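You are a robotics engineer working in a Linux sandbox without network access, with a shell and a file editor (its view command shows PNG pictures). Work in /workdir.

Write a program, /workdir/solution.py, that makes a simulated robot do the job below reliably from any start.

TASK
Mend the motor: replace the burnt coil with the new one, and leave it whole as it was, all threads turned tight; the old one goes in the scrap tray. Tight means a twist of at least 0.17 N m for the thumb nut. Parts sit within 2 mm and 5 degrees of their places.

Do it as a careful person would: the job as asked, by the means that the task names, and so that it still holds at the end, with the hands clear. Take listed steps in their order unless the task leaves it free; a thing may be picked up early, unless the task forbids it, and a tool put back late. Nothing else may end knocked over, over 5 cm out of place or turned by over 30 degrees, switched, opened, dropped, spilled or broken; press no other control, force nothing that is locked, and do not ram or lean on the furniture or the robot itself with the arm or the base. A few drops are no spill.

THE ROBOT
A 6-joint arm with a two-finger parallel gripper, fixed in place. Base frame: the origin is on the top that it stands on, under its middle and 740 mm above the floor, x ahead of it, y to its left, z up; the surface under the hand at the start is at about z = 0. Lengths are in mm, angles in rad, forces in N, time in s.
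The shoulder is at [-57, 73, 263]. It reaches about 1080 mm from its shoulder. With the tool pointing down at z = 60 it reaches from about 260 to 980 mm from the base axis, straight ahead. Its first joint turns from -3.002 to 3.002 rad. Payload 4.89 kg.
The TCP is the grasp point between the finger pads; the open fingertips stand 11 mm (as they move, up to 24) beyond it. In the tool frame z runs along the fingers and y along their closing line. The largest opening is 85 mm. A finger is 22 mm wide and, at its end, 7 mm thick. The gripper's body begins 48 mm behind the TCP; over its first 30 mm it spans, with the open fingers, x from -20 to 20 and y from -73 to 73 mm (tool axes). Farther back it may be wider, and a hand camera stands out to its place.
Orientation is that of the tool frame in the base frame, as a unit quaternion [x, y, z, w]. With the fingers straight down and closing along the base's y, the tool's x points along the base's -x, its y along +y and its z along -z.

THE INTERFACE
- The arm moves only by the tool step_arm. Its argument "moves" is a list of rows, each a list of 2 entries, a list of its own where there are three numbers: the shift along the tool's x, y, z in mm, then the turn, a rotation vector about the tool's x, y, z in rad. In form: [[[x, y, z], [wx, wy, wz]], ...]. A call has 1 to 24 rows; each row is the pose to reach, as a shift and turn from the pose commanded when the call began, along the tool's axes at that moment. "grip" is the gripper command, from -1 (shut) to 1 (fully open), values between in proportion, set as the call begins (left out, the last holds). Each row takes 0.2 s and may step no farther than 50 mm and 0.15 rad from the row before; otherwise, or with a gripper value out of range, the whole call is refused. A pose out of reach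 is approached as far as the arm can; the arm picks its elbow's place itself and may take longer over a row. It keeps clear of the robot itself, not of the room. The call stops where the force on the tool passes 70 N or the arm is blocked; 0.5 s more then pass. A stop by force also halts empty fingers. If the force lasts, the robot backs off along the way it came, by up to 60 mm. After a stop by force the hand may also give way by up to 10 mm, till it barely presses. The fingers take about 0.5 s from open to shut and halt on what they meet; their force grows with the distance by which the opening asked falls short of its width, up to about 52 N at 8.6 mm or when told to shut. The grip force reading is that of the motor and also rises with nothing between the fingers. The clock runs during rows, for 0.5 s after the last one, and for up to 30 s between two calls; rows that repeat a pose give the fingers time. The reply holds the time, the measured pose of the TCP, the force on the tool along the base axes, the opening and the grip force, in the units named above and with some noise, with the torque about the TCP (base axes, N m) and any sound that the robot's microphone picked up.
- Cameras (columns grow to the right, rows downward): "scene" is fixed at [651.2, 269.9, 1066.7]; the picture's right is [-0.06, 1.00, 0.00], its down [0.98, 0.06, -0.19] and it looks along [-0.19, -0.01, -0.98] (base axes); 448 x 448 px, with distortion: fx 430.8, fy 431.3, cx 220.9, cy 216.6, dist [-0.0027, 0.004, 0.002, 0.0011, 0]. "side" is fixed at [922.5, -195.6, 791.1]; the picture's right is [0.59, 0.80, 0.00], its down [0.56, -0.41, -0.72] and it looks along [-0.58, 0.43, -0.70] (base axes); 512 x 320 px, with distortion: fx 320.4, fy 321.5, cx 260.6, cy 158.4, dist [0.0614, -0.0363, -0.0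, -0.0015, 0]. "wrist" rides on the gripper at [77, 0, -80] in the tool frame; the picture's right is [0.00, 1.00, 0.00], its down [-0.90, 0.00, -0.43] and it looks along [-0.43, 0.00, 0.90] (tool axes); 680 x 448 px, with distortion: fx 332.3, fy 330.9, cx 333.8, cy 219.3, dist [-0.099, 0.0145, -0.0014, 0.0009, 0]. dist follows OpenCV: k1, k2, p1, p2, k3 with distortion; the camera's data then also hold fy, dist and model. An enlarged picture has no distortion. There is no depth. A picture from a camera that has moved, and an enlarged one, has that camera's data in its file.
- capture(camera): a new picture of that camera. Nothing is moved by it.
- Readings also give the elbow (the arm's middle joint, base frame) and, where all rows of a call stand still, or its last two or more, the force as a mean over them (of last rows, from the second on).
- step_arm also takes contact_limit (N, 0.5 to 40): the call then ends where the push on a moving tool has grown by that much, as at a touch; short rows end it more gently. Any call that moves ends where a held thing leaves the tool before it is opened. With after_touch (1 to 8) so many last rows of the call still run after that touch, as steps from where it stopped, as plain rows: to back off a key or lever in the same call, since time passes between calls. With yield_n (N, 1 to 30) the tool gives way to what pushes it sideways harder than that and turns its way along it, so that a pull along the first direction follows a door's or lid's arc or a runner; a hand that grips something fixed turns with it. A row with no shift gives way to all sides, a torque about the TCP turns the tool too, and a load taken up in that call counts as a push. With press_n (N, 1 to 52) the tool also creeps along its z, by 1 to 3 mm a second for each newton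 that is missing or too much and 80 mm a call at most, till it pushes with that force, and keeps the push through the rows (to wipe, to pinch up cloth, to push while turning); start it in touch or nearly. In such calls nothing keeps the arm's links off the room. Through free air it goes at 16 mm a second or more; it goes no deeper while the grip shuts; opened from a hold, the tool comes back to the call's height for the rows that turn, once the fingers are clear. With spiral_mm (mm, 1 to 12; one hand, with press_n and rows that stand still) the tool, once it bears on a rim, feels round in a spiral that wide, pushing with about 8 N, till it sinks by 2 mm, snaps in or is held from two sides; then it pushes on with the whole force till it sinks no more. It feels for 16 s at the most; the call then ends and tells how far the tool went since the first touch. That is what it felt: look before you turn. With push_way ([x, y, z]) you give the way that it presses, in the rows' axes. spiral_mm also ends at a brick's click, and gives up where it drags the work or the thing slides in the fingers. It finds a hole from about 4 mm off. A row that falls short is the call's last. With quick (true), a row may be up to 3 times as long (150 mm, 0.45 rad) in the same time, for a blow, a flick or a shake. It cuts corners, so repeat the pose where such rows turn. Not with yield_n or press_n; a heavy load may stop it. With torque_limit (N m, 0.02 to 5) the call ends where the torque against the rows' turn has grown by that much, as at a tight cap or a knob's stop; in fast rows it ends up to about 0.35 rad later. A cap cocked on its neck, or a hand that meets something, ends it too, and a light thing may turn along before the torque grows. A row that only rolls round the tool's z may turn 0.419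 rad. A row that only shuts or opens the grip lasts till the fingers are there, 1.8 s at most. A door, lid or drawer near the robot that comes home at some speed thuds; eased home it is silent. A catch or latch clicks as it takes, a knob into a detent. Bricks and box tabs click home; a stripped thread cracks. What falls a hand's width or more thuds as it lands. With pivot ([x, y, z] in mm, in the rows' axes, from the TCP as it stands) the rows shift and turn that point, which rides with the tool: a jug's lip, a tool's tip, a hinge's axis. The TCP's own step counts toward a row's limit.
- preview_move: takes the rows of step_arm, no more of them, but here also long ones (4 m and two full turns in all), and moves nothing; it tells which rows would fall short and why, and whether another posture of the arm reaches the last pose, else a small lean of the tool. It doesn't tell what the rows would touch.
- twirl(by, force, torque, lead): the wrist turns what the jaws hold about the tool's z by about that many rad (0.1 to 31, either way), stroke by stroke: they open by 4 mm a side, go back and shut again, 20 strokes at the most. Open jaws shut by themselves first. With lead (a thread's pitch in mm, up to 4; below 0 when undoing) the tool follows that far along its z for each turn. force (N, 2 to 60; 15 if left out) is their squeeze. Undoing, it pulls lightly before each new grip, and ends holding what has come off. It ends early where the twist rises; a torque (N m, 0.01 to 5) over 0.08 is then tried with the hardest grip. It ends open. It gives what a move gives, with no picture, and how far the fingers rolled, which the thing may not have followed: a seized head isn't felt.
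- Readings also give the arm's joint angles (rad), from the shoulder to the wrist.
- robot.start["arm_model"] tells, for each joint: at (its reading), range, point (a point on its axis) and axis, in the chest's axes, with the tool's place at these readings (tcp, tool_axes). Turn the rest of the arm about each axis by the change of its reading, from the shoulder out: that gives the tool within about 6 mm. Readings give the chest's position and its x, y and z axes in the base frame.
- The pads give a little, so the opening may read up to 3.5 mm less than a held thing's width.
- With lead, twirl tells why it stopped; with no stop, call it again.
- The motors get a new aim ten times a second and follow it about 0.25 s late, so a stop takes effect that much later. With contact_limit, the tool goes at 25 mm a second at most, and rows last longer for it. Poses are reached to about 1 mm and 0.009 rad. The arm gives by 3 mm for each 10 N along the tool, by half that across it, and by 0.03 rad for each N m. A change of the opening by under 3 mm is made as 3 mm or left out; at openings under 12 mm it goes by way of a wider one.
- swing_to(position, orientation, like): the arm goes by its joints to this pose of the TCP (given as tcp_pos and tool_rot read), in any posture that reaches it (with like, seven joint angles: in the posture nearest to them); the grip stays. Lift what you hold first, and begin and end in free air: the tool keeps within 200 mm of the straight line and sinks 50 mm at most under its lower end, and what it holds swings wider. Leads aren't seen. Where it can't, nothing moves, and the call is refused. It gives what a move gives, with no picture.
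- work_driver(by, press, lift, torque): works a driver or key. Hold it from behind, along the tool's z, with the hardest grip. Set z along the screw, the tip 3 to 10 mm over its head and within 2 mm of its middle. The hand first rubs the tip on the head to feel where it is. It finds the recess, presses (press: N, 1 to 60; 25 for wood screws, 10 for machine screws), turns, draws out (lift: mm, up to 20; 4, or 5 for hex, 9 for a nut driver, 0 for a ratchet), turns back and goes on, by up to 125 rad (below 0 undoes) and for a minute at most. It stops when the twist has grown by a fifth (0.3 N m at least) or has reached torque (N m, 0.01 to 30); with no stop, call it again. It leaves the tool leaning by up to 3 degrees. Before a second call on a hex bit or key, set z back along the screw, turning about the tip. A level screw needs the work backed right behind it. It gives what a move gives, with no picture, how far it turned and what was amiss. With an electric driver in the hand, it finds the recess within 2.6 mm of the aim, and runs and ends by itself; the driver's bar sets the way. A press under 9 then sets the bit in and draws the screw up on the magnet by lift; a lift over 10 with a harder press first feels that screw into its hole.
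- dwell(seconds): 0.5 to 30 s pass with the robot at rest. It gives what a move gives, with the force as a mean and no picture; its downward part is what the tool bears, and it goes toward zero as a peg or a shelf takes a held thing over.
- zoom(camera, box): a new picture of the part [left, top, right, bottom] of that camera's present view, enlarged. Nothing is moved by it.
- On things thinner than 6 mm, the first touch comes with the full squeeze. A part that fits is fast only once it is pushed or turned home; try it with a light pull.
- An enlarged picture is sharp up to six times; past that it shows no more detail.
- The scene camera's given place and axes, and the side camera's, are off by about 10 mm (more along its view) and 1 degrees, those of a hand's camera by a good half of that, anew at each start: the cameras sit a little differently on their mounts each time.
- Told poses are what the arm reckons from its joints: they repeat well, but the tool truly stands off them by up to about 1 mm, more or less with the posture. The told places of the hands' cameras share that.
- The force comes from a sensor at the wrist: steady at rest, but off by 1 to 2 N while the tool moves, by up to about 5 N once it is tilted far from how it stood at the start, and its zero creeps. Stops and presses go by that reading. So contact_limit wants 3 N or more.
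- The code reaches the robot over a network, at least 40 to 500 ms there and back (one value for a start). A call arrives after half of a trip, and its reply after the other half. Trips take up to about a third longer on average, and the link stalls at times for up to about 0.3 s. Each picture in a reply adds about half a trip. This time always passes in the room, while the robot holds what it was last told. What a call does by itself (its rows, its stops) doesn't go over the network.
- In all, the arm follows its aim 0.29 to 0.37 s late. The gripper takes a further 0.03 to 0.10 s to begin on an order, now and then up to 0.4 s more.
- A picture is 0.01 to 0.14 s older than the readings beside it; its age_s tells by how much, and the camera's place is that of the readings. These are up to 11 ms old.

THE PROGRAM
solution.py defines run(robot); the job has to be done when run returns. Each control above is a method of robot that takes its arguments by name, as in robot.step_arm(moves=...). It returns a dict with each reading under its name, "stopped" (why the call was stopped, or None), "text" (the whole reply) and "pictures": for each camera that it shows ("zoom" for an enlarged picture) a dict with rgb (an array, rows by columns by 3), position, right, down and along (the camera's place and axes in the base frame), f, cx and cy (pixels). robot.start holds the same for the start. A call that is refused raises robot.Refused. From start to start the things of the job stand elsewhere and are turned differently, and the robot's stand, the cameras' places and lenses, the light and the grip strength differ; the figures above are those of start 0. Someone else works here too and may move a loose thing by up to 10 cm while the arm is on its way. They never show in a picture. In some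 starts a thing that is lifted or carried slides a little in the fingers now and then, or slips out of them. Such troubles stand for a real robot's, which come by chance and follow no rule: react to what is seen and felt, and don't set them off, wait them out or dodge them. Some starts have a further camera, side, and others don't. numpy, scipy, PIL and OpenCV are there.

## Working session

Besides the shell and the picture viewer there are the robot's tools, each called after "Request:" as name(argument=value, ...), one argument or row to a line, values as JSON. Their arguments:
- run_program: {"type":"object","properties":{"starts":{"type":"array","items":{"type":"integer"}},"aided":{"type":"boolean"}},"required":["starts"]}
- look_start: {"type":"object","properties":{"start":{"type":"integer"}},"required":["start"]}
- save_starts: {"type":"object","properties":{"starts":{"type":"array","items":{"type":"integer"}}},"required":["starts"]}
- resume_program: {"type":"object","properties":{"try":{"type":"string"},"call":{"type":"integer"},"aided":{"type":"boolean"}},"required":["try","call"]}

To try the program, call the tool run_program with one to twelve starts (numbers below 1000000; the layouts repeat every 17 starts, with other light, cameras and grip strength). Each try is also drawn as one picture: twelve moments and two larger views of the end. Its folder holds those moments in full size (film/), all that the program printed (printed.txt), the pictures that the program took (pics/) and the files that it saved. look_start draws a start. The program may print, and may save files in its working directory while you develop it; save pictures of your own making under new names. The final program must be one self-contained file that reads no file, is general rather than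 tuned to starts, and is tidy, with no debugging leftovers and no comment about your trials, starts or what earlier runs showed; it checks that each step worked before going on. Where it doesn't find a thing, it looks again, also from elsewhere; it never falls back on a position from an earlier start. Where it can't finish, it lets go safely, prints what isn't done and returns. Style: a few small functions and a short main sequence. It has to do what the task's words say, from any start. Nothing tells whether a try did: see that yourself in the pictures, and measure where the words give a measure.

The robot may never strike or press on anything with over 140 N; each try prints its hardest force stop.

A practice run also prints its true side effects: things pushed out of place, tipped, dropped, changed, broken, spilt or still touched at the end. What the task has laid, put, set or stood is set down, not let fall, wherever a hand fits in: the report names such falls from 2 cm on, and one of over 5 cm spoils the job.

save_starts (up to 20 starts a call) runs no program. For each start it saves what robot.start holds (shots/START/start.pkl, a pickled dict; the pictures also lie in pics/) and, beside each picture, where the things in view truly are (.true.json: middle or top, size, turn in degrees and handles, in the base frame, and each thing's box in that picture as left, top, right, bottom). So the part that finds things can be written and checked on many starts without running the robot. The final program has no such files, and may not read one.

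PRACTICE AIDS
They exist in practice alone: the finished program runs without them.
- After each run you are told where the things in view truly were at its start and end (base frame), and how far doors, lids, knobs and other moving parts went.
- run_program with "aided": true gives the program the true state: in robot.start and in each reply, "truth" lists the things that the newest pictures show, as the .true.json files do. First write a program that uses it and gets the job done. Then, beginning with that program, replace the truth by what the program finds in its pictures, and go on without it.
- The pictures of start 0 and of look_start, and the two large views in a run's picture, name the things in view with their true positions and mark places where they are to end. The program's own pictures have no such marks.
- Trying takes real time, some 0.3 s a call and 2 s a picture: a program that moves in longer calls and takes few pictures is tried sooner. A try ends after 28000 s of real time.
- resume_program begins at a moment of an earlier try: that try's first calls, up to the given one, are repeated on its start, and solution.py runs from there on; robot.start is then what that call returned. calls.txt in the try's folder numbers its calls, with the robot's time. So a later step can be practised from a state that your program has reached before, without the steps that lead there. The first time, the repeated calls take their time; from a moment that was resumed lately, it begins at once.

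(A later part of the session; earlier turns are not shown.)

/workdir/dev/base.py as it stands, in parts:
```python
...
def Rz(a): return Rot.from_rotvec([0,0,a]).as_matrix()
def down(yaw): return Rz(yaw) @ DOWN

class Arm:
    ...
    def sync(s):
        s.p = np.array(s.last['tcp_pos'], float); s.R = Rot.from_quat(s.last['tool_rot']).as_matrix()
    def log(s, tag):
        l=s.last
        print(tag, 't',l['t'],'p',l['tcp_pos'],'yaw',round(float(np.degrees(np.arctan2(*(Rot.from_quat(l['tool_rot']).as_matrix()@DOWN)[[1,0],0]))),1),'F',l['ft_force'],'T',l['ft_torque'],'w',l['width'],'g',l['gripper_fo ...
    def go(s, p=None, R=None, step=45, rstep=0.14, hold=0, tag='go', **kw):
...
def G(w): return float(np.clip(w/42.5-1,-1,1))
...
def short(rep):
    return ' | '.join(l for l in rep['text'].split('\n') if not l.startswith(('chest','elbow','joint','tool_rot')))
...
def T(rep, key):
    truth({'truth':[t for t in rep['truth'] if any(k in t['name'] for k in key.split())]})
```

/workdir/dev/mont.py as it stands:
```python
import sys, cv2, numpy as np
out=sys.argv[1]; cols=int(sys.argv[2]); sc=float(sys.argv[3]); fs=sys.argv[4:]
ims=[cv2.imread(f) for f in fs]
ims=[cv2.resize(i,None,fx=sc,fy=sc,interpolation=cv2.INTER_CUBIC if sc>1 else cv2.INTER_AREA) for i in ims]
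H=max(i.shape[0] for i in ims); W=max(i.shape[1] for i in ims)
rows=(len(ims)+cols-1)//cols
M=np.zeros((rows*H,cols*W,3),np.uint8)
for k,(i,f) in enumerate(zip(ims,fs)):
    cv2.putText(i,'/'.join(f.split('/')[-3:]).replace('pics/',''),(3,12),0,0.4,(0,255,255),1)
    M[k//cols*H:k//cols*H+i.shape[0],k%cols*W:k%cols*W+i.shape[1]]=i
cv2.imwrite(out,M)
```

```bash
cd /workdir; R=runs/012_start10; cat $R/printed.txt | sed 's/stop stopped.*/STOP/; s/ stop None \[\]//; s/\[25.0, 25.0, 16.0\]//' | cut -c1-400; tail -1 $R/calls.txt
```

```text
above t 633.8 p [545.4, 149.6, 133.1] yaw -0.2 F [0.0, 0.0, -0.5] T [0.0, 0.01, -0.01] w 24.5 g 58.6
nut t 636.9 p [545.4, 150.2, 120.3] yaw -0.5 F [0.2, -0.2, -0.1] T [0.08, 0.06, -0.27] w 24.0 g 58.5 STOP
t: 706.6 | tcp_pos: [545.6, 150.2, 116.8] | ft_force: [0.3, -0.2, -0.5] | mean force: [0.59, -0.21, -0.42] | ft_torque: [0.05, 0.04, -0.01] | width: 36.0 | gripper_force: 0.1 | fingers rolled: 18.343 | strokes: 8
   T thumb nut [546.0, 150.0, 95.0]  yaw 52.0 tilt 0 [87.0, 103.0]
   T thumb nut [490.0, 37.0, 8.0]  yaw -35.0 tilt 0 [0.0, 16.0]
t: 766.8 | tcp_pos: [546.0, 150.3, 114.1] | ft_force: [0.9, 0.2, -0.4] | mean force: [0.81, 0.26, -0.5] | ft_torque: [-0.03, 0.16, -0.01] | width: 35.3 | gripper_force: 0.1 | fingers rolled: 15.708 | strokes: 6
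   T thumb nut [546.0, 150.0, 93.0]  yaw -128.0 tilt 0 [85.0, 101.0]
   T thumb nut [490.0, 37.0, 8.0]  yaw -35.0 tilt 0 [0.0, 16.0]
t: 823.9 | tcp_pos: [546.5, 150.3, 114.3] | ft_force: [0.5, -0.3, 0.0] | mean force: [0.53, -0.39, -0.13] | ft_torque: [0.07, 0.09, -0.03] | width: 35.3 | gripper_force: 0.1 | fingers rolled: 11.275 | strokes: 6 | stopped: the twist at the wrist rose to the torque asked for
   T thumb nut [546.0, 150.0, 92.0]  yaw -45.0 tilt 0 [84.0, 100.0]
   T thumb nut [490.0, 37.0, 8.0]  yaw -35.0 tilt 0 [0.0, 16.0]
rest t 825.6 p [546.5, 150.3, 114.3] yaw -23.6 F [0.6, -0.3, -0.3] T [0.06, 0.12, -0.03] w 35.3 g 0.0
grip t 827.4 p [546.5, 150.2, 114.3] yaw -23.6 F [0.6, -0.5, 0.3] T [0.07, 0.14, -0.01] w 23.3 g 58.5
twist t 828.7 p [546.5, 150.2, 114.3] yaw -25.2 F [0.7, -0.4, -0.4] T [0.03, 0.11, 0.15] w 23.3 g 58.7
twist t 830.0 p [546.5, 150.2, 114.3] yaw -26.0 F [0.9, -1.0, -0.7] T [0.08, 0.09, 0.61] w 23.3 g 58.7
   T thumb nut [546.0, 150.0, 92.0]  yaw -46.0 tilt 0 [84.0, 100.0]
   T thumb nut [490.0, 37.0, 8.0]  yaw -35.0 tilt 0 [0.0, 16.0]
rest t 832.0 p [546.5, 150.2, 114.3] yaw -27.1 F [0.6, -0.4, -0.4] T [0.06, 0.09, -0.02] w 40.1 g 0.1
go t 833.2 p [546.2, 150.4, 194.8] yaw -27.1 F [0.5, -0.3, -1.2] T [0.05, 0.06, -0.04] w 40.1 g 0.1
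go t 834.7 p [490.4, 37.2, 199.8] yaw -0.3 F [0.6, -0.1, -0.3] T [0.03, 0.09, -0.04] w 40.1 g 0.0
go t 836.2 p [489.6, 36.2, 29.8] yaw 0.2 F [0.4, -0.2, -0.2] T [0.05, 0.06, -0.03] w 40.1 g 0.0
grip t 838.0 p [489.7, 36.1, 30.5] yaw 0.1 F [1.0, -1.0, 1.1] T [0.07, 0.14, -0.03] w 24.5 g 58.8
go t 839.5 p [489.6, 37.1, 199.9] yaw 0.2 F [0.4, -0.1, -1.1] T [0.0, 0.07, -0.02] w 24.5 g 58.3
go t 841.0 p [453.1, 149.9, 199.6] yaw 0.2 F [0.7, -0.8, -0.9] T [0.11, 0.09, -0.03] w 24.5 g 59.3
above t 842.2 p [453.9, 149.2, 133.1] yaw 0.2 F [0.9, -0.7, -0.7] T [0.1, 0.13, 0.0] w 24.5 g 58.6
nut t 844.0 p [454.1, 149.6, 128.5] yaw 0.1 F [0.6, 0.4, -0.3] T [0.01, 0.12, -0.01] w 24.5 g 59.1 STOP
t: 846.8 | tcp_pos: [453.9, 149.8, 121.0] | ft_force: [0.5, 0.0, 0.4] | mean force: [-0.33, 0.87, 2.61] | ft_torque: [0.05, 0.12, -0.01] | width: 23.3 | gripper_force: 58.3 | the tool went since the first touch: [-0.1, 0.2, -6.9] | stopped in row 3: it sank and bears again, or is held from two sides; the commanded pose is now the measured one
open t 848.1 p [453.9, 149.8, 121.0] yaw 0.2 F [0.7, -0.3, -0.2] T [0.05, 0.1, 0.0] w 36.0 g 0.1
[2.967, -2.967]
back t 850.3 p [454.0, 149.9, 120.9] yaw 161.8 F [0.3, -0.5, -0.1] T [0.06, 0.04, -0.03] w 36.0 g 0.1
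shut t 851.6 p [454.0, 150.0, 120.8] yaw 161.8 F [0.8, -0.7, 0.2] T [0.1, 0.09, -0.03] w 24.7 g 34.0
fwd t 856.1 p [453.8, 150.1, 120.9] yaw -160.0 F [0.8, -0.6, 2.9] T [0.1, 0.15, 0.0] w 24.7 g 33.6
5.609999999999999 None
   T thumb nut [546.0, 150.0, 92.0]  yaw -46.0 tilt 0 [84.0, 100.0]
   T thumb nut [454.0, 150.0, 99.0]  yaw 16.0 tilt 4 [90.0, 108.0]
open t 857.7 p [453.6, 150.3, 120.0] yaw -160.0 F [0.9, -0.4, -0.1] T [0.06, 0.15, 0.01] w 35.5 g 0.0
[0.175, -5.76]
back t 861.3 p [453.7, 150.2, 120.1] yaw 161.8 F [0.6, 0.0, -0.4] T [0.0, 0.12, 0.0] w 35.5 g 0.1
shut t 862.6 p [453.7, 150.3, 120.1] yaw 161.7 F [0.3, 0.1, -0.1] T [0.0, 0.08, 0.0] w 24.5 g 28.2
fwd t 867.1 p [453.7, 149.9, 120.2] yaw -160.1 F [1.0, -0.4, 0.3] T [0.05, 0.18, -0.03] w 23.3 g 22.9
5.609999999999999 None
   T thumb nut [546.0, 150.0, 92.0]  yaw -46.0 tilt 0 [84.0, 100.0]
   T thumb nut [454.0, 150.0, 99.0]  yaw 43.0 tilt 1 [91.0, 107.0]
open t 868.8 p [453.7, 149.9, 119.5] yaw -160.0 F [1.1, -0.1, -0.5] T [0.01, 0.17, -0.03] w 36.5 g 0.0
[0.175, -5.76]
back t 872.3 p [453.9, 149.7, 119.4] yaw 161.8 F [0.6, -0.4, -0.4] T [0.09, 0.11, -0.01] w 36.5 g 0.1
shut t 873.8 p [454.3, 149.8, 119.4] yaw 161.7 F [1.6, -0.1, -0.7] T [0.05, 0.12, -0.04] w 23.3 g 22.4
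fwd t 879.0 p [454.2, 150.2, 119.6] yaw -160.2 F [3.2, 1.8, -0.3] T [0.07, 0.02, -0.01] w 23.3 g 22.2
5.609999999999999 None
   T thumb nut [546.0, 150.0, 92.0]  yaw -46.0 tilt 0 [84.0, 100.0]
   T thumb nut [454.0, 150.0, 99.0]  yaw 89.0 tilt 3 [90.0, 108.0]
open t 880.6 p [453.5, 150.0, 119.3] yaw -160.1 F [1.0, -0.4, -0.6] T [0.07, 0.15, -0.01] w 36.5 g 0.1
[0.175, -5.76]
back t 884.1 p [453.6, 150.1, 119.0] yaw 161.7 F [0.9, -0.2, 0.2] T [0.0, 0.14, -0.04] w 36.5 g 0.0
shut t 885.6 p [453.8, 150.2, 119.0] yaw 161.6 F [1.5, 0.1, 0.2] T [0.01, 0.09, -0.05] w 23.3 g 22.4
fwd t 892.6 p [454.0, 150.1, 119.0] yaw -160.0 F [0.4, -0.5, 3.1] T [0.06, 0.1, -0.03] w 23.3 g 22.4
5.609999999999999 None
   T thumb nut [546.0, 150.0, 92.0]  yaw -46.0 tilt 0 [84.0, 100.0]
   T thumb nut [454.0, 150.0, 99.0]  yaw 134.0 tilt 4 [90.0, 108.0]
open t 894.2 p [454.0, 150.0, 118.2] yaw -160.0 F [0.6, -0.2, -0.3] T [0.06, 0.09, 0.0] w 36.5 g 0.1
[0.175, -5.76]
back t 897.8 p [453.6, 149.9, 117.9] yaw 161.8 F [0.6, 0.1, -0.9] T [0.0, 0.09, -0.01] w 36.5 g 0.1
shut t 899.3 p [453.8, 150.0, 118.1] yaw 161.8 F [1.0, 0.3, -0.7] T [0.02, 0.11, -0.02] w 23.3 g 22.2
fwd t 904.3 p [453.8, 149.9, 118.0] yaw -160.1 F [1.2, -0.1, -0.3] T [0.03, 0.12, -0.02] w 23.3 g 21.8
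5.609999999999999 None
   T thumb nut [546.0, 150.0, 92.0]  yaw -46.0 tilt 0 [84.0, 100.0]
   T thumb nut [454.0, 150.0, 99.0]  yaw 179.0 tilt 3 [90.0, 108.0]
open t 906.1 p [453.8, 149.9, 118.0] yaw -159.8 F [0.6, 0.0, -0.9] T [0.0, 0.07, -0.02] w 36.5 g 0.2
[0.175, -5.76]
back t 909.6 p [453.5, 150.0, 117.6] yaw 161.9 F [0.8, 0.3, -1.0] T [-0.02, 0.13, -0.03] w 36.5 g 0.2
shut t 911.0 p [453.8, 150.0, 117.7] yaw 161.8 F [1.1, 0.2, -0.6] T [0.03, 0.09, -0.02] w 23.3 g 21.8
fwd t 915.5 p [453.8, 150.2, 117.7] yaw -160.2 F [0.1, -0.4, 2.7] T [0.11, 0.08, 0.0] w 23.3 g 22.5
5.609999999999999 None
   T thumb nut [546.0, 150.0, 92.0]  yaw -46.0 tilt 0 [84.0, 100.0]
   T thumb nut [454.0, 150.0, 99.0]  yaw -137.0 tilt 5 [90.0, 108.0]
open t 917.1 p [453.9, 150.2, 116.7] yaw -159.7 F [0.2, -0.7, -0.5] T [0.14, 0.02, -0.02] w 36.5 g 0.0
[0.175, -5.76]
back t 920.6 p [454.2, 149.9, 116.6] yaw 161.7 F [0.8, 0.0, -0.4] T [0.02, 0.11, -0.05] w 36.5 g 0.1
shut t 922.1 p [454.0, 150.2, 116.6] yaw 161.6 F [0.6, 0.1, -0.4] T [0.03, 0.1, -0.03] w 22.8 g 20.9
fwd t 926.7 p [453.9, 150.2, 116.6] yaw -160.0 F [1.0, -0.8, 0.3] T [0.12, 0.11, -0.02] w 22.8 g 20.1
5.609999999999999 None
   T thumb nut [546.0, 150.0, 92.0]  yaw -46.0 tilt 0 [84.0, 100.0]
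   T thumb nut [454.0, 150.0, 99.0]  yaw -92.0 tilt 4 [90.0, 108.0]
open t 928.3 p [453.9, 150.2, 116.6] yaw -159.6 F [0.9, -0.5, -0.4] T [0.1, 0.12, -0.02] w 36.5 g 0.1
[0.175, -5.76]
back t 932.0 p [453.9, 150.2, 116.3] yaw 161.5 F [0.5, -0.3, -0.3] T [0.04, 0.09, -0.03] w 36.5 g 0.0
shut t 933.4 p [454.2, 150.0, 116.1] yaw 161.6 F [1.1, -0.5, -0.2] T [0.07, 0.13, -0.03] w 23.3 g 22.4
fwd t 937.9 p [454.2, 150.3, 116.1] yaw -160.0 F [1.9, 0.1, -0.3] T [0.1, 0.06, -0.03] w 23.3 g 22.0
5.609999999999999 None
   T thumb nut [546.0, 150.0, 92.0]  yaw -46.0 tilt 0 [84.0, 100.0]
   T thumb nut [454.0, 150.0, 99.0]  yaw -46.0 tilt 5 [90.0, 108.0]
twist t 939.5 p [454.1, 150.2, 116.2] yaw -162.1 F [3.9, 1.1, -0.5] T [0.06, 0.02, -0.01] w 23.3 g 56.6
twist t 940.8 p [454.1, 150.2, 116.1] yaw -164.3 F [1.5, -0.5, -0.1] T [0.09, 0.16, -0.02] w 23.3 g 55.7
twist t 942.2 p [454.1, 150.2, 116.1] yaw -166.7 F [0.6, 0.0, -0.7] T [-0.03, 0.08, -0.02] w 23.3 g 56.1
twist t 943.5 p [454.1, 150.2, 116.1] yaw -168.7 F [1.0, -0.6, -0.7] T [0.1, 0.15, -0.03] w 23.3 g 55.8
twist t 944.8 p [454.2, 150.2, 116.1] yaw -171.5 F [0.5, -0.1, -0.3] T [0.02, 0.08, -0.02] w 23.3 g 56.3
twist t 946.1 p [454.2, 149.8, 115.8] yaw -173.0 F [2.1, 3.6, 1.5] T [0.15, 0.11, -0.02] w 23.3 g 56.4
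twist t 947.5 p [454.1, 149.6, 115.8] yaw -173.5 F [1.5, 6.7, -0.4] T [0.18, 0.16, -0.03] w 23.3 g 56.3
twist t 948.8 p [454.2, 149.3, 115.9] yaw -173.9 F [1.2, 15.2, -0.2] T [0.36, 0.01, -0.01] w 23.3 g 56.0
twist t 950.3 p [454.3, 148.9, 116.3] yaw -174.6 F [0.1, 26.2, 2.2] T [0.47, 0.0, -0.03] w 23.3 g 56.1
twist t 951.6 p [454.3, 148.5, 116.4] yaw -175.2 F [1.2, 33.7, 1.6] T [0.6, -0.02, -0.02] w 23.3 g 56.0
twist t 953.0 p [454.2, 148.1, 116.2] yaw -175.8 F [1.8, 41.6, 1.6] T [0.7, -0.1, -0.02] w 23.3 g 55.9
twist t 954.3 p [454.1, 147.8, 116.3] yaw -176.2 F [3.2, 50.2, 1.0] T [0.84, -0.02, -0.01] w 23.3 g 55.9
twist t 955.6 p [454.0, 147.5, 116.5] yaw -176.9 F [4.4, 56.8, 0.9] T [0.99, -0.04, -0.05] w 23.3 g 57.4
twist t 957.0 p [454.0, 147.3, 116.6] yaw -177.7 F [5.0, 63.8, 1.0] T [1.18, -0.04, -0.04] w 23.3 g 56.4
twist t 958.0 p [454.1, 147.8, 116.7] yaw -177.8 F [1.0, 5.8, -0.4] T [0.04, 0.06, 0.0] w 23.3 g 56.7 STOP
   T thumb nut [546.0, 150.0, 92.0]  yaw -46.0 tilt 0 [84.0, 100.0]
   T thumb nut [454.0, 149.0, 100.0]  yaw -64.0 tilt 8 [90.0, 109.0]
rest t 960.8 p [454.1, 147.9, 116.6] yaw -177.8 F [0.7, 0.2, -0.4] T [-0.01, 0.11, -0.01] w 39.6 g 0.0
go t 962.0 p [454.1, 146.3, 206.2] yaw -177.9 F [0.8, 0.3, -0.7] T [-0.02, 0.1, 0.01] w 39.6 g 0.1
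go t 965.2 p [442.1, 53.6, 218.7] yaw -89.0 F [1.0, -0.2, -0.7] T [0.05, 0.18, -0.01] w 39.6 g 0.1
go t 968.4 p [430.3, -39.7, 230.6] yaw -0.2 F [0.6, -0.2, -0.4] T [0.02, 0.1, -0.01] w 39.6 g 0.1
   T thumb nut [546.0, 150.0, 92.0]  yaw -46.0 tilt 0 [84.0, 100.0]
   T thumb nut [454.0, 150.0, 99.0]  yaw -65.0 tilt 5 [90.0, 108.0]
   T fan propeller [429.0, -27.0, 18.0] [161.0, 149.0, 36.0] yaw 0.0 tilt 0 [0.0, 36.0]
260 968.5 s capture
```

```bash
cd /workdir && cat > dev/ex12.py <<'EOF'
def j6(a): return a.last['joint angles'][6]
def tw(a, step, n, lim=5):
    out=[]
    for k in range(n):
        a.last = a.r.step_arm(moves=[[[0,0,0],[0,0,step]]]*2)
        a.R=a.R@Rz(step)
        extra=[l for l in a.last['text'].split('\n') if 'sound' in l or 'heard' in l or 'crack' in l]
        out.append('%.3f:%.2f%s'%(j6(a),a.last['ft_torque'][2],extra or ''))
        if abs(a.last['ft_torque'][2])>lim: break
    print(' '.join(out), 'w', a.last['width'])
def run(robot):
    a = Arm(robot)
    M = np.array([500,150,0.])
    a.go(hold=2,tag='rest')
    a.go(grip=-1,hold=2,tag='grip')
    tw(a,-0.01,30)
    T(robot.capture(camera='wrist'),'nut cover')
    tw(a,0.01,45,0.3)
    T(robot.capture(camera='wrist'),'nut cover')
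    a.go(grip=G(34),hold=2,tag='open')
    a.go(grip=-1,hold=2,tag='grip')
    tw(a,-0.01,15)
    tw(a,0.02,45)
    print(short(a.last))
    T(robot.capture(camera='wrist'),'nut cover')
    tw(a,-0.02,25)
    T(robot.capture(camera='wrist'),'nut cover')
EOF
cat dev/base.py dev/ex12.py > solution.py
```

```text
(no output)
```

Request:
resume_program(
  try="runs/005_start10",
  call=28,
  aided=true,
)

```text
start 10: the program ran to its end; ended at 175 s after 124 calls; force stops 0; side effects: motor nut1 is still touched; picture: runs/013_start10/film.png
truly, at the start (base frame, mm): new coil middle [682.0, 119.0, 20.0], turned -68.0 degrees; motor cover middle [500.0, 150.0, 81.0], turned 0.0 degrees; thumb nut middle [454.0, 150.0, 93.0], turned 0.0 degrees; thumb nut middle [546.0, 150.0, 93.0], turned 0.0 degrees; fan propeller middle [499.0, 164.0, 134.0], turned 0.0 degrees; burnt coil middle [500.0, 150.0, 58.0], turned 0.0 degrees; motor scrap top [883.0, 229.0, 4.0], turned -18.0 degrees; fan motor leaflet middle [499.0, 453.0, 133.0], turned 8.0 degrees
truly, at the end (base frame, mm): motor rotor middle [500.0, 150.0, 86.0], turned 0.0 degrees; new coil middle [682.0, 119.0, 20.0], turned -68.0 degrees; motor cover middle [500.0, 150.0, 81.0], turned 0.0 degrees; thumb nut middle [454.0, 150.0, 93.0], turned 0.0 degrees; thumb nut middle [546.0, 150.0, 93.0], turned 23.0 degrees; fan propeller middle [429.0, -27.0, 18.0], turned 0.0 degrees; burnt coil middle [500.0, 150.0, 58.0], turned 0.0 degrees; motor scrap top [883.0, 229.0, 4.0], turned -18.0 degrees; rotor stand middle [690.0, 260.0, 8.0], turned 0.0 degrees; fan motor leaflet middle [499.0, 453.0, 133.0], turned 8.0 degrees; scrap tray middle [883.0, 229.0, 13.0], turned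 -18.0 degrees; pivot block middle [360.0, -170.0, 15.0], turned -14.0 degrees; washer rest middle [860.0, -90.0, 7.0], turned -9.0 degrees
:0.01 -0.222:0.05 -0.234:0.11 -0.246:0.07 -0.260:0.15 -0.265:0.13 w 23.5
   T motor cover [500.0, 150.0, 81.0] [116.0, 66.0, 35.0] yaw 0.0 tilt 0 [63.0, 98.0]
   T thumb nut [454.0, 150.0, 93.0] [25.0, 25.0, 16.0] yaw 0.0 tilt 0 [85.0, 101.0]
   T thumb nut [546.0, 150.0, 93.0] [25.0, 25.0, 16.0] yaw 0.0 tilt 0 [85.0, 101.0]
-0.265:0.53 w 23.5
   T motor cover [500.0, 150.0, 81.0] [116.0, 66.0, 35.0] yaw 0.0 tilt 0 [63.0, 98.0]
   T thumb nut [454.0, 150.0, 93.0] [25.0, 25.0, 16.0] yaw 0.0 tilt 0 [85.0, 101.0]
   T thumb nut [546.0, 150.0, 93.0] [25.0, 25.0, 16.0] yaw 0.0 tilt 0 [85.0, 101.0]
open t 75.7 p [546.0, 150.3, 115.0] yaw 16.6 F [0.3, 0.0, 0.2] T [0.01, 0.05, -0.01] w 34.3 g 0.0 stop None []
grip t 77.2 p [546.0, 150.3, 115.1] yaw 16.9 F [0.0, 0.1, 1.4] T [-0.12, 0.02, 0.2] w 24.0 g 59.0 stop None []
-0.265:0.11 -0.278:0.17 -0.286:0.22 -0.298:0.16 -0.305:0.07 -0.318:0.01 -0.326:-0.04 -0.335:-0.09 -0.340:-0.09 -0.347:-0.22 -0.358:-0.30 -0.367:-0.30 -0.377:-0.27 -0.386:-0.35 -0.396:-0.33 w 23.3
-0.391:0.20 -0.374:0.30 -0.353:0.32 -0.339:0.46 -0.321:0.58 -0.305:0.68 -0.284:0.79 -0.269:0.81 -0.244:0.68 -0.229:0.65 -0.204:0.63 -0.185:0.59 -0.166:0.55 -0.145:0.52 -0.126:0.51 -0.099:0.52 -0.079:0.46 -0.054:0.40 -0.038:0.39 -0.012:0.34 0.005:0.31 0.021:0.34 0.049:0.30 0.072:0.26 0.082:0.24 0.112:0.18 0.134:0.15 0.148:0.15 0.175:0.10 0.197:0.08 0.213:0.07 0.239:0.02 0.258:-0.03 0.278:-0.01 0.297:-0.08 0.321:-0.12 0.342:-0.19 0.361:-0.16 0.375:-0.09 0.393:0.00 0.414:0.14 0.428:0.30 0.442:0.45 0.459:0.60 0.476:0.71 w 23.5
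t: 145.9 | tcp_pos: [546.1, 150.0, 114.6] | ft_force: [0.0, -0.9, 0.0] | ft_torque: [0.02, 0.03, 0.71] | width: 23.5 | gripper_force: 58.8
   T motor cover [500.0, 150.0, 81.0] [116.0, 66.0, 35.0] yaw 0.0 tilt 0 [63.0, 98.0]
   T thumb nut [454.0, 150.0, 93.0] [25.0, 25.0, 16.0] yaw 0.0 tilt 0 [85.0, 101.0]
   T thumb nut [546.0, 150.0, 93.0] [25.0, 25.0, 16.0] yaw 0.0 tilt 0 [85.0, 101.0]
0.475:0.11 0.461:0.05 0.442:-0.13 0.426:-0.25 0.408:-0.34 0.389:-0.35 0.365:-0.28 0.346:-0.27 0.328:-0.27 0.309:-0.33 0.284:-0.30 0.264:-0.22 0.244:-0.21 0.225:-0.27 0.204:-0.19 0.183:-0.20 0.162:-0.26 0.138:-0.20 0.122:-0.20 0.105:-0.20 0.080:-0.15 0.065:-0.16 0.040:-0.15 0.023:-0.13 0.003:-0.15 w 23.3
   T motor cover [500.0, 150.0, 81.0] [116.0, 66.0, 35.0] yaw 0.0 tilt 0 [63.0, 98.0]
   T thumb nut [454.0, 150.0, 93.0] [25.0, 25.0, 16.0] yaw 0.0 tilt 0 [85.0, 101.0]
   T thumb nut [546.0, 150.0, 93.0] [25.0, 25.0, 16.0] yaw 23.0 tilt 0 [85.0, 101.0]
```

```bash
cd /workdir; R=runs/013_start10; cat $R/printed.txt | sed 's/stop stopped.*/STOP/; s/ stop None \[\]//; s/\[25.0, 25.0, 16.0\]//' | cut -c1-900; tail -1 $R/calls.txt
```

```text
rest t 36.7 p [546.0, 150.1, 115.2] yaw 0.0 F [-0.2, 0.0, 0.1] T [0.03, -0.01, -0.01] w 39.6 g 0.1
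grip t 38.3 p [546.1, 150.1, 115.3] yaw 0.0 F [-0.5, 1.0, 0.8] T [-0.08, -0.08, 0.01] w 24.7 g 58.5
0.030:-0.18 0.021:-0.34 0.012:-0.34 0.000:-0.22 -0.010:-0.27 -0.016:-0.21 -0.026:-0.27 -0.040:-0.24 -0.052:-0.23 -0.059:-0.18 -0.073:-0.16 -0.079:-0.18 -0.093:-0.15 -0.098:-0.15 -0.113:-0.14 -0.120:-0.08 -0.133:-0.09 -0.140:-0.09 -0.154:-0.07 -0.162:-0.01 -0.171:-0.02 -0.178:-0.05 -0.197:-0.01 -0.206:0.04 -0.218:0.01 -0.222:0.05 -0.234:0.11 -0.246:0.07 -0.260:0.15 -0.265:0.13 w 23.5
   T motor cover [500.0, 150.0, 81.0] [116.0, 66.0, 35.0] yaw 0.0 tilt 0 [63.0, 98.0]
   T thumb nut [454.0, 150.0, 93.0]  yaw 0.0 tilt 0 [85.0, 101.0]
   T thumb nut [546.0, 150.0, 93.0]  yaw 0.0 tilt 0 [85.0, 101.0]
-0.265:0.53 w 23.5
   T motor cover [500.0, 150.0, 81.0] [116.0, 66.0, 35.0] yaw 0.0 tilt 0 [63.0, 98.0]
   T thumb nut [454.0, 150.0, 93.0]  yaw 0.0 tilt 0 [85.0, 101.0]
   T thumb nut [546.0, 150.0, 93.0]  yaw 0.0 tilt 0 [85.0, 101.0]
open t 75.7 p [546.0, 150.3, 115.0] yaw 16.6 F [0.3, 0.0, 0.2] T [0.01, 0.05, -0.01] w 34.3 g 0.0
grip t 77.2 p [546.0, 150.3, 115.1] yaw 16.9 F [0.0, 0.1, 1.4] T [-0.12, 0.02, 0.2] w 24.0 g 59.0
-0.265:0.11 -0.278:0.17 -0.286:0.22 -0.298:0.16 -0.305:0.07 -0.318:0.01 -0.326:-0.04 -0.335:-0.09 -0.340:-0.09 -0.347:-0.22 -0.358:-0.30 -0.367:-0.30 -0.377:-0.27 -0.386:-0.35 -0.396:-0.33 w 23.3
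-0.391:0.20 -0.374:0.30 -0.353:0.32 -0.339:0.46 -0.321:0.58 -0.305:0.68 -0.284:0.79 -0.269:0.81 -0.244:0.68 -0.229:0.65 -0.204:0.63 -0.185:0.59 -0.166:0.55 -0.145:0.52 -0.126:0.51 -0.099:0.52 -0.079:0.46 -0.054:0.40 -0.038:0.39 -0.012:0.34 0.005:0.31 0.021:0.34 0.049:0.30 0.072:0.26 0.082:0.24 0.112:0.18 0.134:0.15 0.148:0.15 0.175:0.10 0.197:0.08 0.213:0.07 0.239:0.02 0.258:-0.03 0.278:-0.01 0.297:-0.08 0.321:-0.12 0.342:-0.19 0.361:-0.16 0.375:-0.09 0.393:0.00 0.414:0.14 0.428:0.30 0.442:0.45 0.459:0.60 0.476:0.71 w 23.5
t: 145.9 | tcp_pos: [546.1, 150.0, 114.6] | ft_force: [0.0, -0.9, 0.0] | ft_torque: [0.02, 0.03, 0.71] | width: 23.5 | gripper_force: 58.8
   T motor cover [500.0, 150.0, 81.0] [116.0, 66.0, 35.0] yaw 0.0 tilt 0 [63.0, 98.0]
   T thumb nut [454.0, 150.0, 93.0]  yaw 0.0 tilt 0 [85.0, 101.0]
   T thumb nut [546.0, 150.0, 93.0]  yaw 0.0 tilt 0 [85.0, 101.0]
0.475:0.11 0.461:0.05 0.442:-0.13 0.426:-0.25 0.408:-0.34 0.389:-0.35 0.365:-0.28 0.346:-0.27 0.328:-0.27 0.309:-0.33 0.284:-0.30 0.264:-0.22 0.244:-0.21 0.225:-0.27 0.204:-0.19 0.183:-0.20 0.162:-0.26 0.138:-0.20 0.122:-0.20 0.105:-0.20 0.080:-0.15 0.065:-0.16 0.040:-0.15 0.023:-0.13 0.003:-0.15 w 23.3
   T motor cover [500.0, 150.0, 81.0] [116.0, 66.0, 35.0] yaw 0.0 tilt 0 [63.0, 98.0]
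   T thumb nut [454.0, 150.0, 93.0]  yaw 0.0 tilt 0 [85.0, 101.0]
   T thumb nut [546.0, 150.0, 93.0]  yaw 23.0 tilt 0 [85.0, 101.0]
152 174.8 s capture
```

```bash
cd /workdir && R=runs/012_start10; ls $R/pics | tail -40 | tr '\n' ' '; python3 dev/mont.py v/a.png 3 0.8 $(ls $R/pics/*wrist.png | tail -n 14 | head -5) $(ls $R/pics/*wrist.png | tail -n 1)
```

```text
205_wrist.json 205_wrist.png 210_wrist.json 210_wrist.png 213_wrist.json 213_wrist.png 216_wrist.json 216_wrist.png 221_wrist.json 221_wrist.png 236_wrist.json 236_wrist.png 241_wrist.json 241_wrist.png 247_wrist.json 247_wrist.png 252_wrist.json 252_wrist.png 257_wrist.json 257_wrist.png 263_wrist.json 263_wrist.png 268_wrist.json 268_wrist.png 273_wrist.json 273_wrist.png 289_wrist.json 289_wrist.png 295_wrist.json 295_wrist.png 
```

View /workdir/v/a.png

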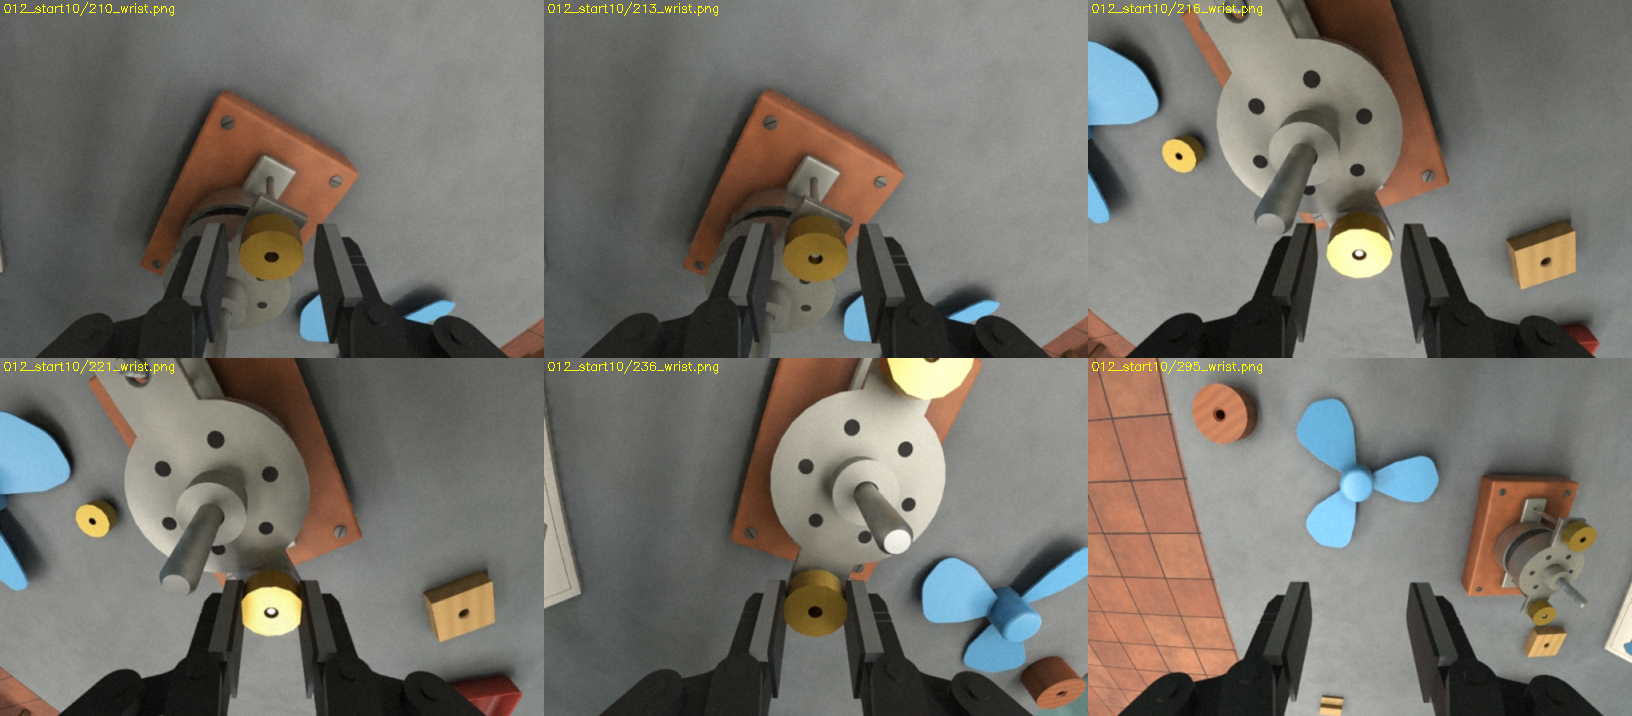

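```bash
cd /workdir && cat > dev/ex13.py <<'EOF'
def j6(a): return a.last['joint angles'][6]
def tw(a, step, n, lim=5):
    out=[]
    for k in range(n):
        a.last = a.r.step_arm(moves=[[[0,0,0],[0,0,step]]]*2)
        a.R=a.R@Rz(step)
        out.append('%.3f:%.2f'%(j6(a),a.last['ft_torque'][2]))
        if abs(a.last['ft_torque'][2])>lim: break
    print(' '.join(out), 'w', a.last['width'])
def put_nut(a, P):
    robot=a.r
    a.go(P+[0,0,133], down(0), tag='above')
    a.go(P+[0,0,116], step=1.5, contact_limit=4, tag='nut')
    if a.last['tcp_pos'][2]>123:
        r = robot.step_arm(moves=[[[0,0,0],[0,0,0]]]*3, press_n=6, spiral_mm=4); print(short(r)); a.last=r; a.sync()
def roll(a, ang, dz=0, wait=0, **kw):
    n=int(np.ceil(abs(ang)/0.41))
    a.last=a.r.step_arm(moves=[[[0,0,0],[0,0,0]]]*wait+[[[0,0,dz*k/n],[0,0,ang*k/n]] for k in range(1,n+1)], **kw); a.log('roll')
    a.R=a.R@Rz(ang); a.p=a.p+[0,0,-dz]
def run_down(a, total):
    while total>0.01:
        ang=min(total, 2.8-j6(a))
        roll(a, ang, 0.8*ang/6.283, wait=3, grip=G(18))
        total-=ang
        if total>0.01: roll(a, -min(total,5.6)+2.8-j6(a), wait=3, grip=G(34))
    a.go(grip=G(34), hold=1)
    roll(a, -j6(a))
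    T(a.r.capture(camera='wrist'),'nut cover')
def tighten(a, P):
    a.go([a.p[0],a.p[1],170]); a.go(P+[0,0,170], down(0)); a.go(P+[0,0,115.5], step=20)
    r = a.r.twirl(by=12, lead=0.8, force=25, torque=0.25); print(short(r)); a.last=r; a.sync()
    T(a.r.capture(camera='wrist'),'nut cover')
    roll(a, -j6(a))
def run(robot):
    a = Arm(robot)
    M = np.array([500,150,0.])
    put_nut(a, M+[45.3,0,0])
    run_down(a, 35)
    a.go(a.p+[0,0,80]); a.sync()
    a.go([490,37,200], down(0), grip=G(40)); a.sync()
    a.go([490,37,30.5], down(0))
    a.go(grip=-1, hold=2, tag='grip')
    a.go([490,37,200])
    a.go(M+[-46,0,200]); a.sync()
    put_nut(a, M+[-46,0,0])
    run_down(a, 35)
    tighten(a, M+[-46,0,0])
    tighten(a, M+[46,0,0])
    a.go([a.p[0],a.p[1],200], grip=G(60))
    a.go([430,-40,200], down(0)); a.sync()
    T(robot.capture(camera='wrist'),'prop')
    a.go([430,-40,42.5], down(0))
    a.go(grip=-1, hold=2, tag='grip')
    a.go([430,-40,200])
    a.go(M+[0,0,200])
    a.go(M+[0,0,184])
    a.go(M+[0,0,155], step=1.5, contact_limit=4, tag='prop')
    T(robot.capture(camera='wrist'),'prop rotor')
    r = robot.step_arm(moves=[[[0,0,0],[0,0,0]]]*3, press_n=6, spiral_mm=4); print(short(r)); a.last=r; a.sync()
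    T(robot.capture(camera='wrist'),'prop rotor')
    for f in (10,20,30,45):
        r = robot.step_arm(moves=[[[0,0,0],[0,0,0]]]*6, press_n=f); print(f, short(r)); a.last=r; a.sync()
        T(robot.capture(camera='wrist'),'prop rotor')
    a.go(grip=G(60), hold=2)
    a.go(M+[0,0,220])
    T(robot.capture(camera='wrist'),'prop rotor nut cover')
EOF
cat dev/base.py dev/ex13.py > solution.py
```

```text
(no output)
```

Request:
resume_program(
  try="runs/010_start10",
  call=176,
  aided=true,
)

```text
start 10: the program ran to its end; ended at 852 s after 77 calls; force stops 0; side effects: none; picture: runs/014_start10/film.png
truly, at the start (base frame, mm): new coil middle [682.0, 119.0, 20.0], turned -68.0 degrees; motor cover middle [500.0, 150.0, 81.0], turned 0.0 degrees; thumb nut middle [454.0, 150.0, 93.0], turned 0.0 degrees; thumb nut middle [546.0, 150.0, 93.0], turned 0.0 degrees; fan propeller middle [499.0, 164.0, 134.0], turned 0.0 degrees; burnt coil middle [500.0, 150.0, 58.0], turned 0.0 degrees; motor scrap top [883.0, 229.0, 4.0], turned -18.0 degrees; fan motor leaflet middle [499.0, 453.0, 133.0], turned 8.0 degrees
truly, at the end (base frame, mm): new coil middle [500.0, 150.0, 58.0], turned -69.0 degrees; motor cover middle [500.0, 150.0, 81.0], turned 0.0 degrees; thumb nut middle [546.0, 150.0, 93.0], turned -152.0 degrees; thumb nut middle [470.0, 75.0, 8.0], turned 79.0 degrees; fan propeller middle [499.0, 164.0, 134.0], turned 0.0 degrees; burnt coil middle [883.0, 229.0, 24.0], turned 0.0 degrees; motor scrap top [883.0, 229.0, 4.0], turned -18.0 degrees; rotor stand middle [690.0, 260.0, 8.0], turned 0.0 degrees; fan motor leaflet middle [499.0, 453.0, 133.0], turned 8.0 degrees; pivot block middle [360.0, -170.0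, 15.0], turned -14.0 degrees; scrap tray middle [883.0, 229.0, 13.0], turned -18.0 degrees
9, 0.02, -0.03] w 33.6 g 58.1 stop None []
go t 817.2 p [500.6, 149.6, 183.9] yaw 0.1 F [0.7, -0.1, -0.5] T [0.03, 0.13, -0.02] w 33.6 g 58.3 stop None []
prop t 821.6 p [500.1, 149.9, 160.2] yaw 0.1 F [0.4, -0.1, 0.3] T [0.05, 0.15, -0.03] w 33.6 g 58.0 stop stopped in row 19: the force on the tool changed by as much as was asked; the commanded pose now lies on the row's line, as far along as the tool got []
   T fan propeller [500.0, 164.0, 135.0] [161.0, 149.0, 36.0] yaw 0.0 tilt 0 [117.0, 153.0]
t: 839.2 | tcp_pos: [500.9, 146.9, 160.4] | ft_force: [-1.0, 12.6, 4.9] | mean force: [-0.05, 0.08, 5.27] | ft_torque: [0.67, 0.17, -0.05] | width: 33.6 | gripper_force: 58.1 | the tool went since the first touch: [0.6, -3.2, 0.3]
   T fan propeller [500.0, 161.0, 136.0] [161.0, 149.0, 36.0] yaw 0.0 tilt 2 [115.0, 157.0]
10 t: 841.4 | tcp_pos: [500.8, 146.8, 160.4] | ft_force: [-0.8, 11.2, 10.0] | mean force: [-0.8, 11.41, 8.87] | ft_torque: [0.69, 0.19, -0.04] | width: 33.6 | gripper_force: 58.4
   T fan propeller [500.0, 161.0, 136.0] [161.0, 149.0, 36.0] yaw 0.0 tilt 2 [115.0, 157.0]
20 t: 843.6 | tcp_pos: [501.1, 146.6, 160.3] | ft_force: [-3.3, 10.7, 20.4] | mean force: [-3.05, 10.97, 18.5] | ft_torque: [0.73, 0.3, -0.04] | width: 33.6 | gripper_force: 58.6
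   T fan propeller [500.0, 161.0, 136.0] [161.0, 149.0, 36.0] yaw 0.0 tilt 2 [114.0, 157.0]
30 t: 845.8 | tcp_pos: [501.6, 146.6, 159.8] | ft_force: [-6.1, 11.3, 28.4] | mean force: [-5.68, 11.2, 27.98] | ft_torque: [0.63, 0.3, -0.03] | width: 33.6 | gripper_force: 58.6
   T fan propeller [501.0, 161.0, 135.0] [161.0, 149.0, 36.0] yaw 0.0 tilt 2 [113.0, 157.0]
45 t: 847.9 | tcp_pos: [501.5, 147.0, 159.3] | ft_force: [-10.0, 12.0, 44.2] | mean force: [-9.07, 12.12, 41.81] | ft_torque: [0.57, 0.31, -0.03] | width: 33.6 | gripper_force: 57.8 | heard: snap
   T fan propeller [501.0, 162.0, 135.0] [161.0, 149.0, 36.0] yaw 0.0 tilt 2 [112.0, 157.0]
go t 850.6 p [501.1, 147.3, 159.4] yaw 0.2 F [0.8, -0.1, -0.3] T [0.03, 0.14, -0.02] w 60.7 g 0.2 stop None []
go t 851.7 p [498.8, 147.2, 202.2] yaw -0.3 F [0.8, -0.5, -0.6] T [0.08, 0.14, -0.02] w 60.7 g 0.1 stop None []
   T motor cover [500.0, 150.0, 81.0] [116.0, 66.0, 35.0] yaw 0.0 tilt 0 [63.0, 98.0]
   T thumb nut [546.0, 150.0, 93.0] [25.0, 25.0, 16.0] yaw -152.0 tilt 0 [85.0, 101.0]
   T thumb nut [470.0, 75.0, 8.0] [25.0, 25.0, 16.0] yaw 79.0 tilt 180 [0.0, 16.0]
   T fan propeller [499.0, 164.0, 134.0] [161.0, 149.0, 36.0] yaw 0.0 tilt 0 [116.0, 152.0]
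```

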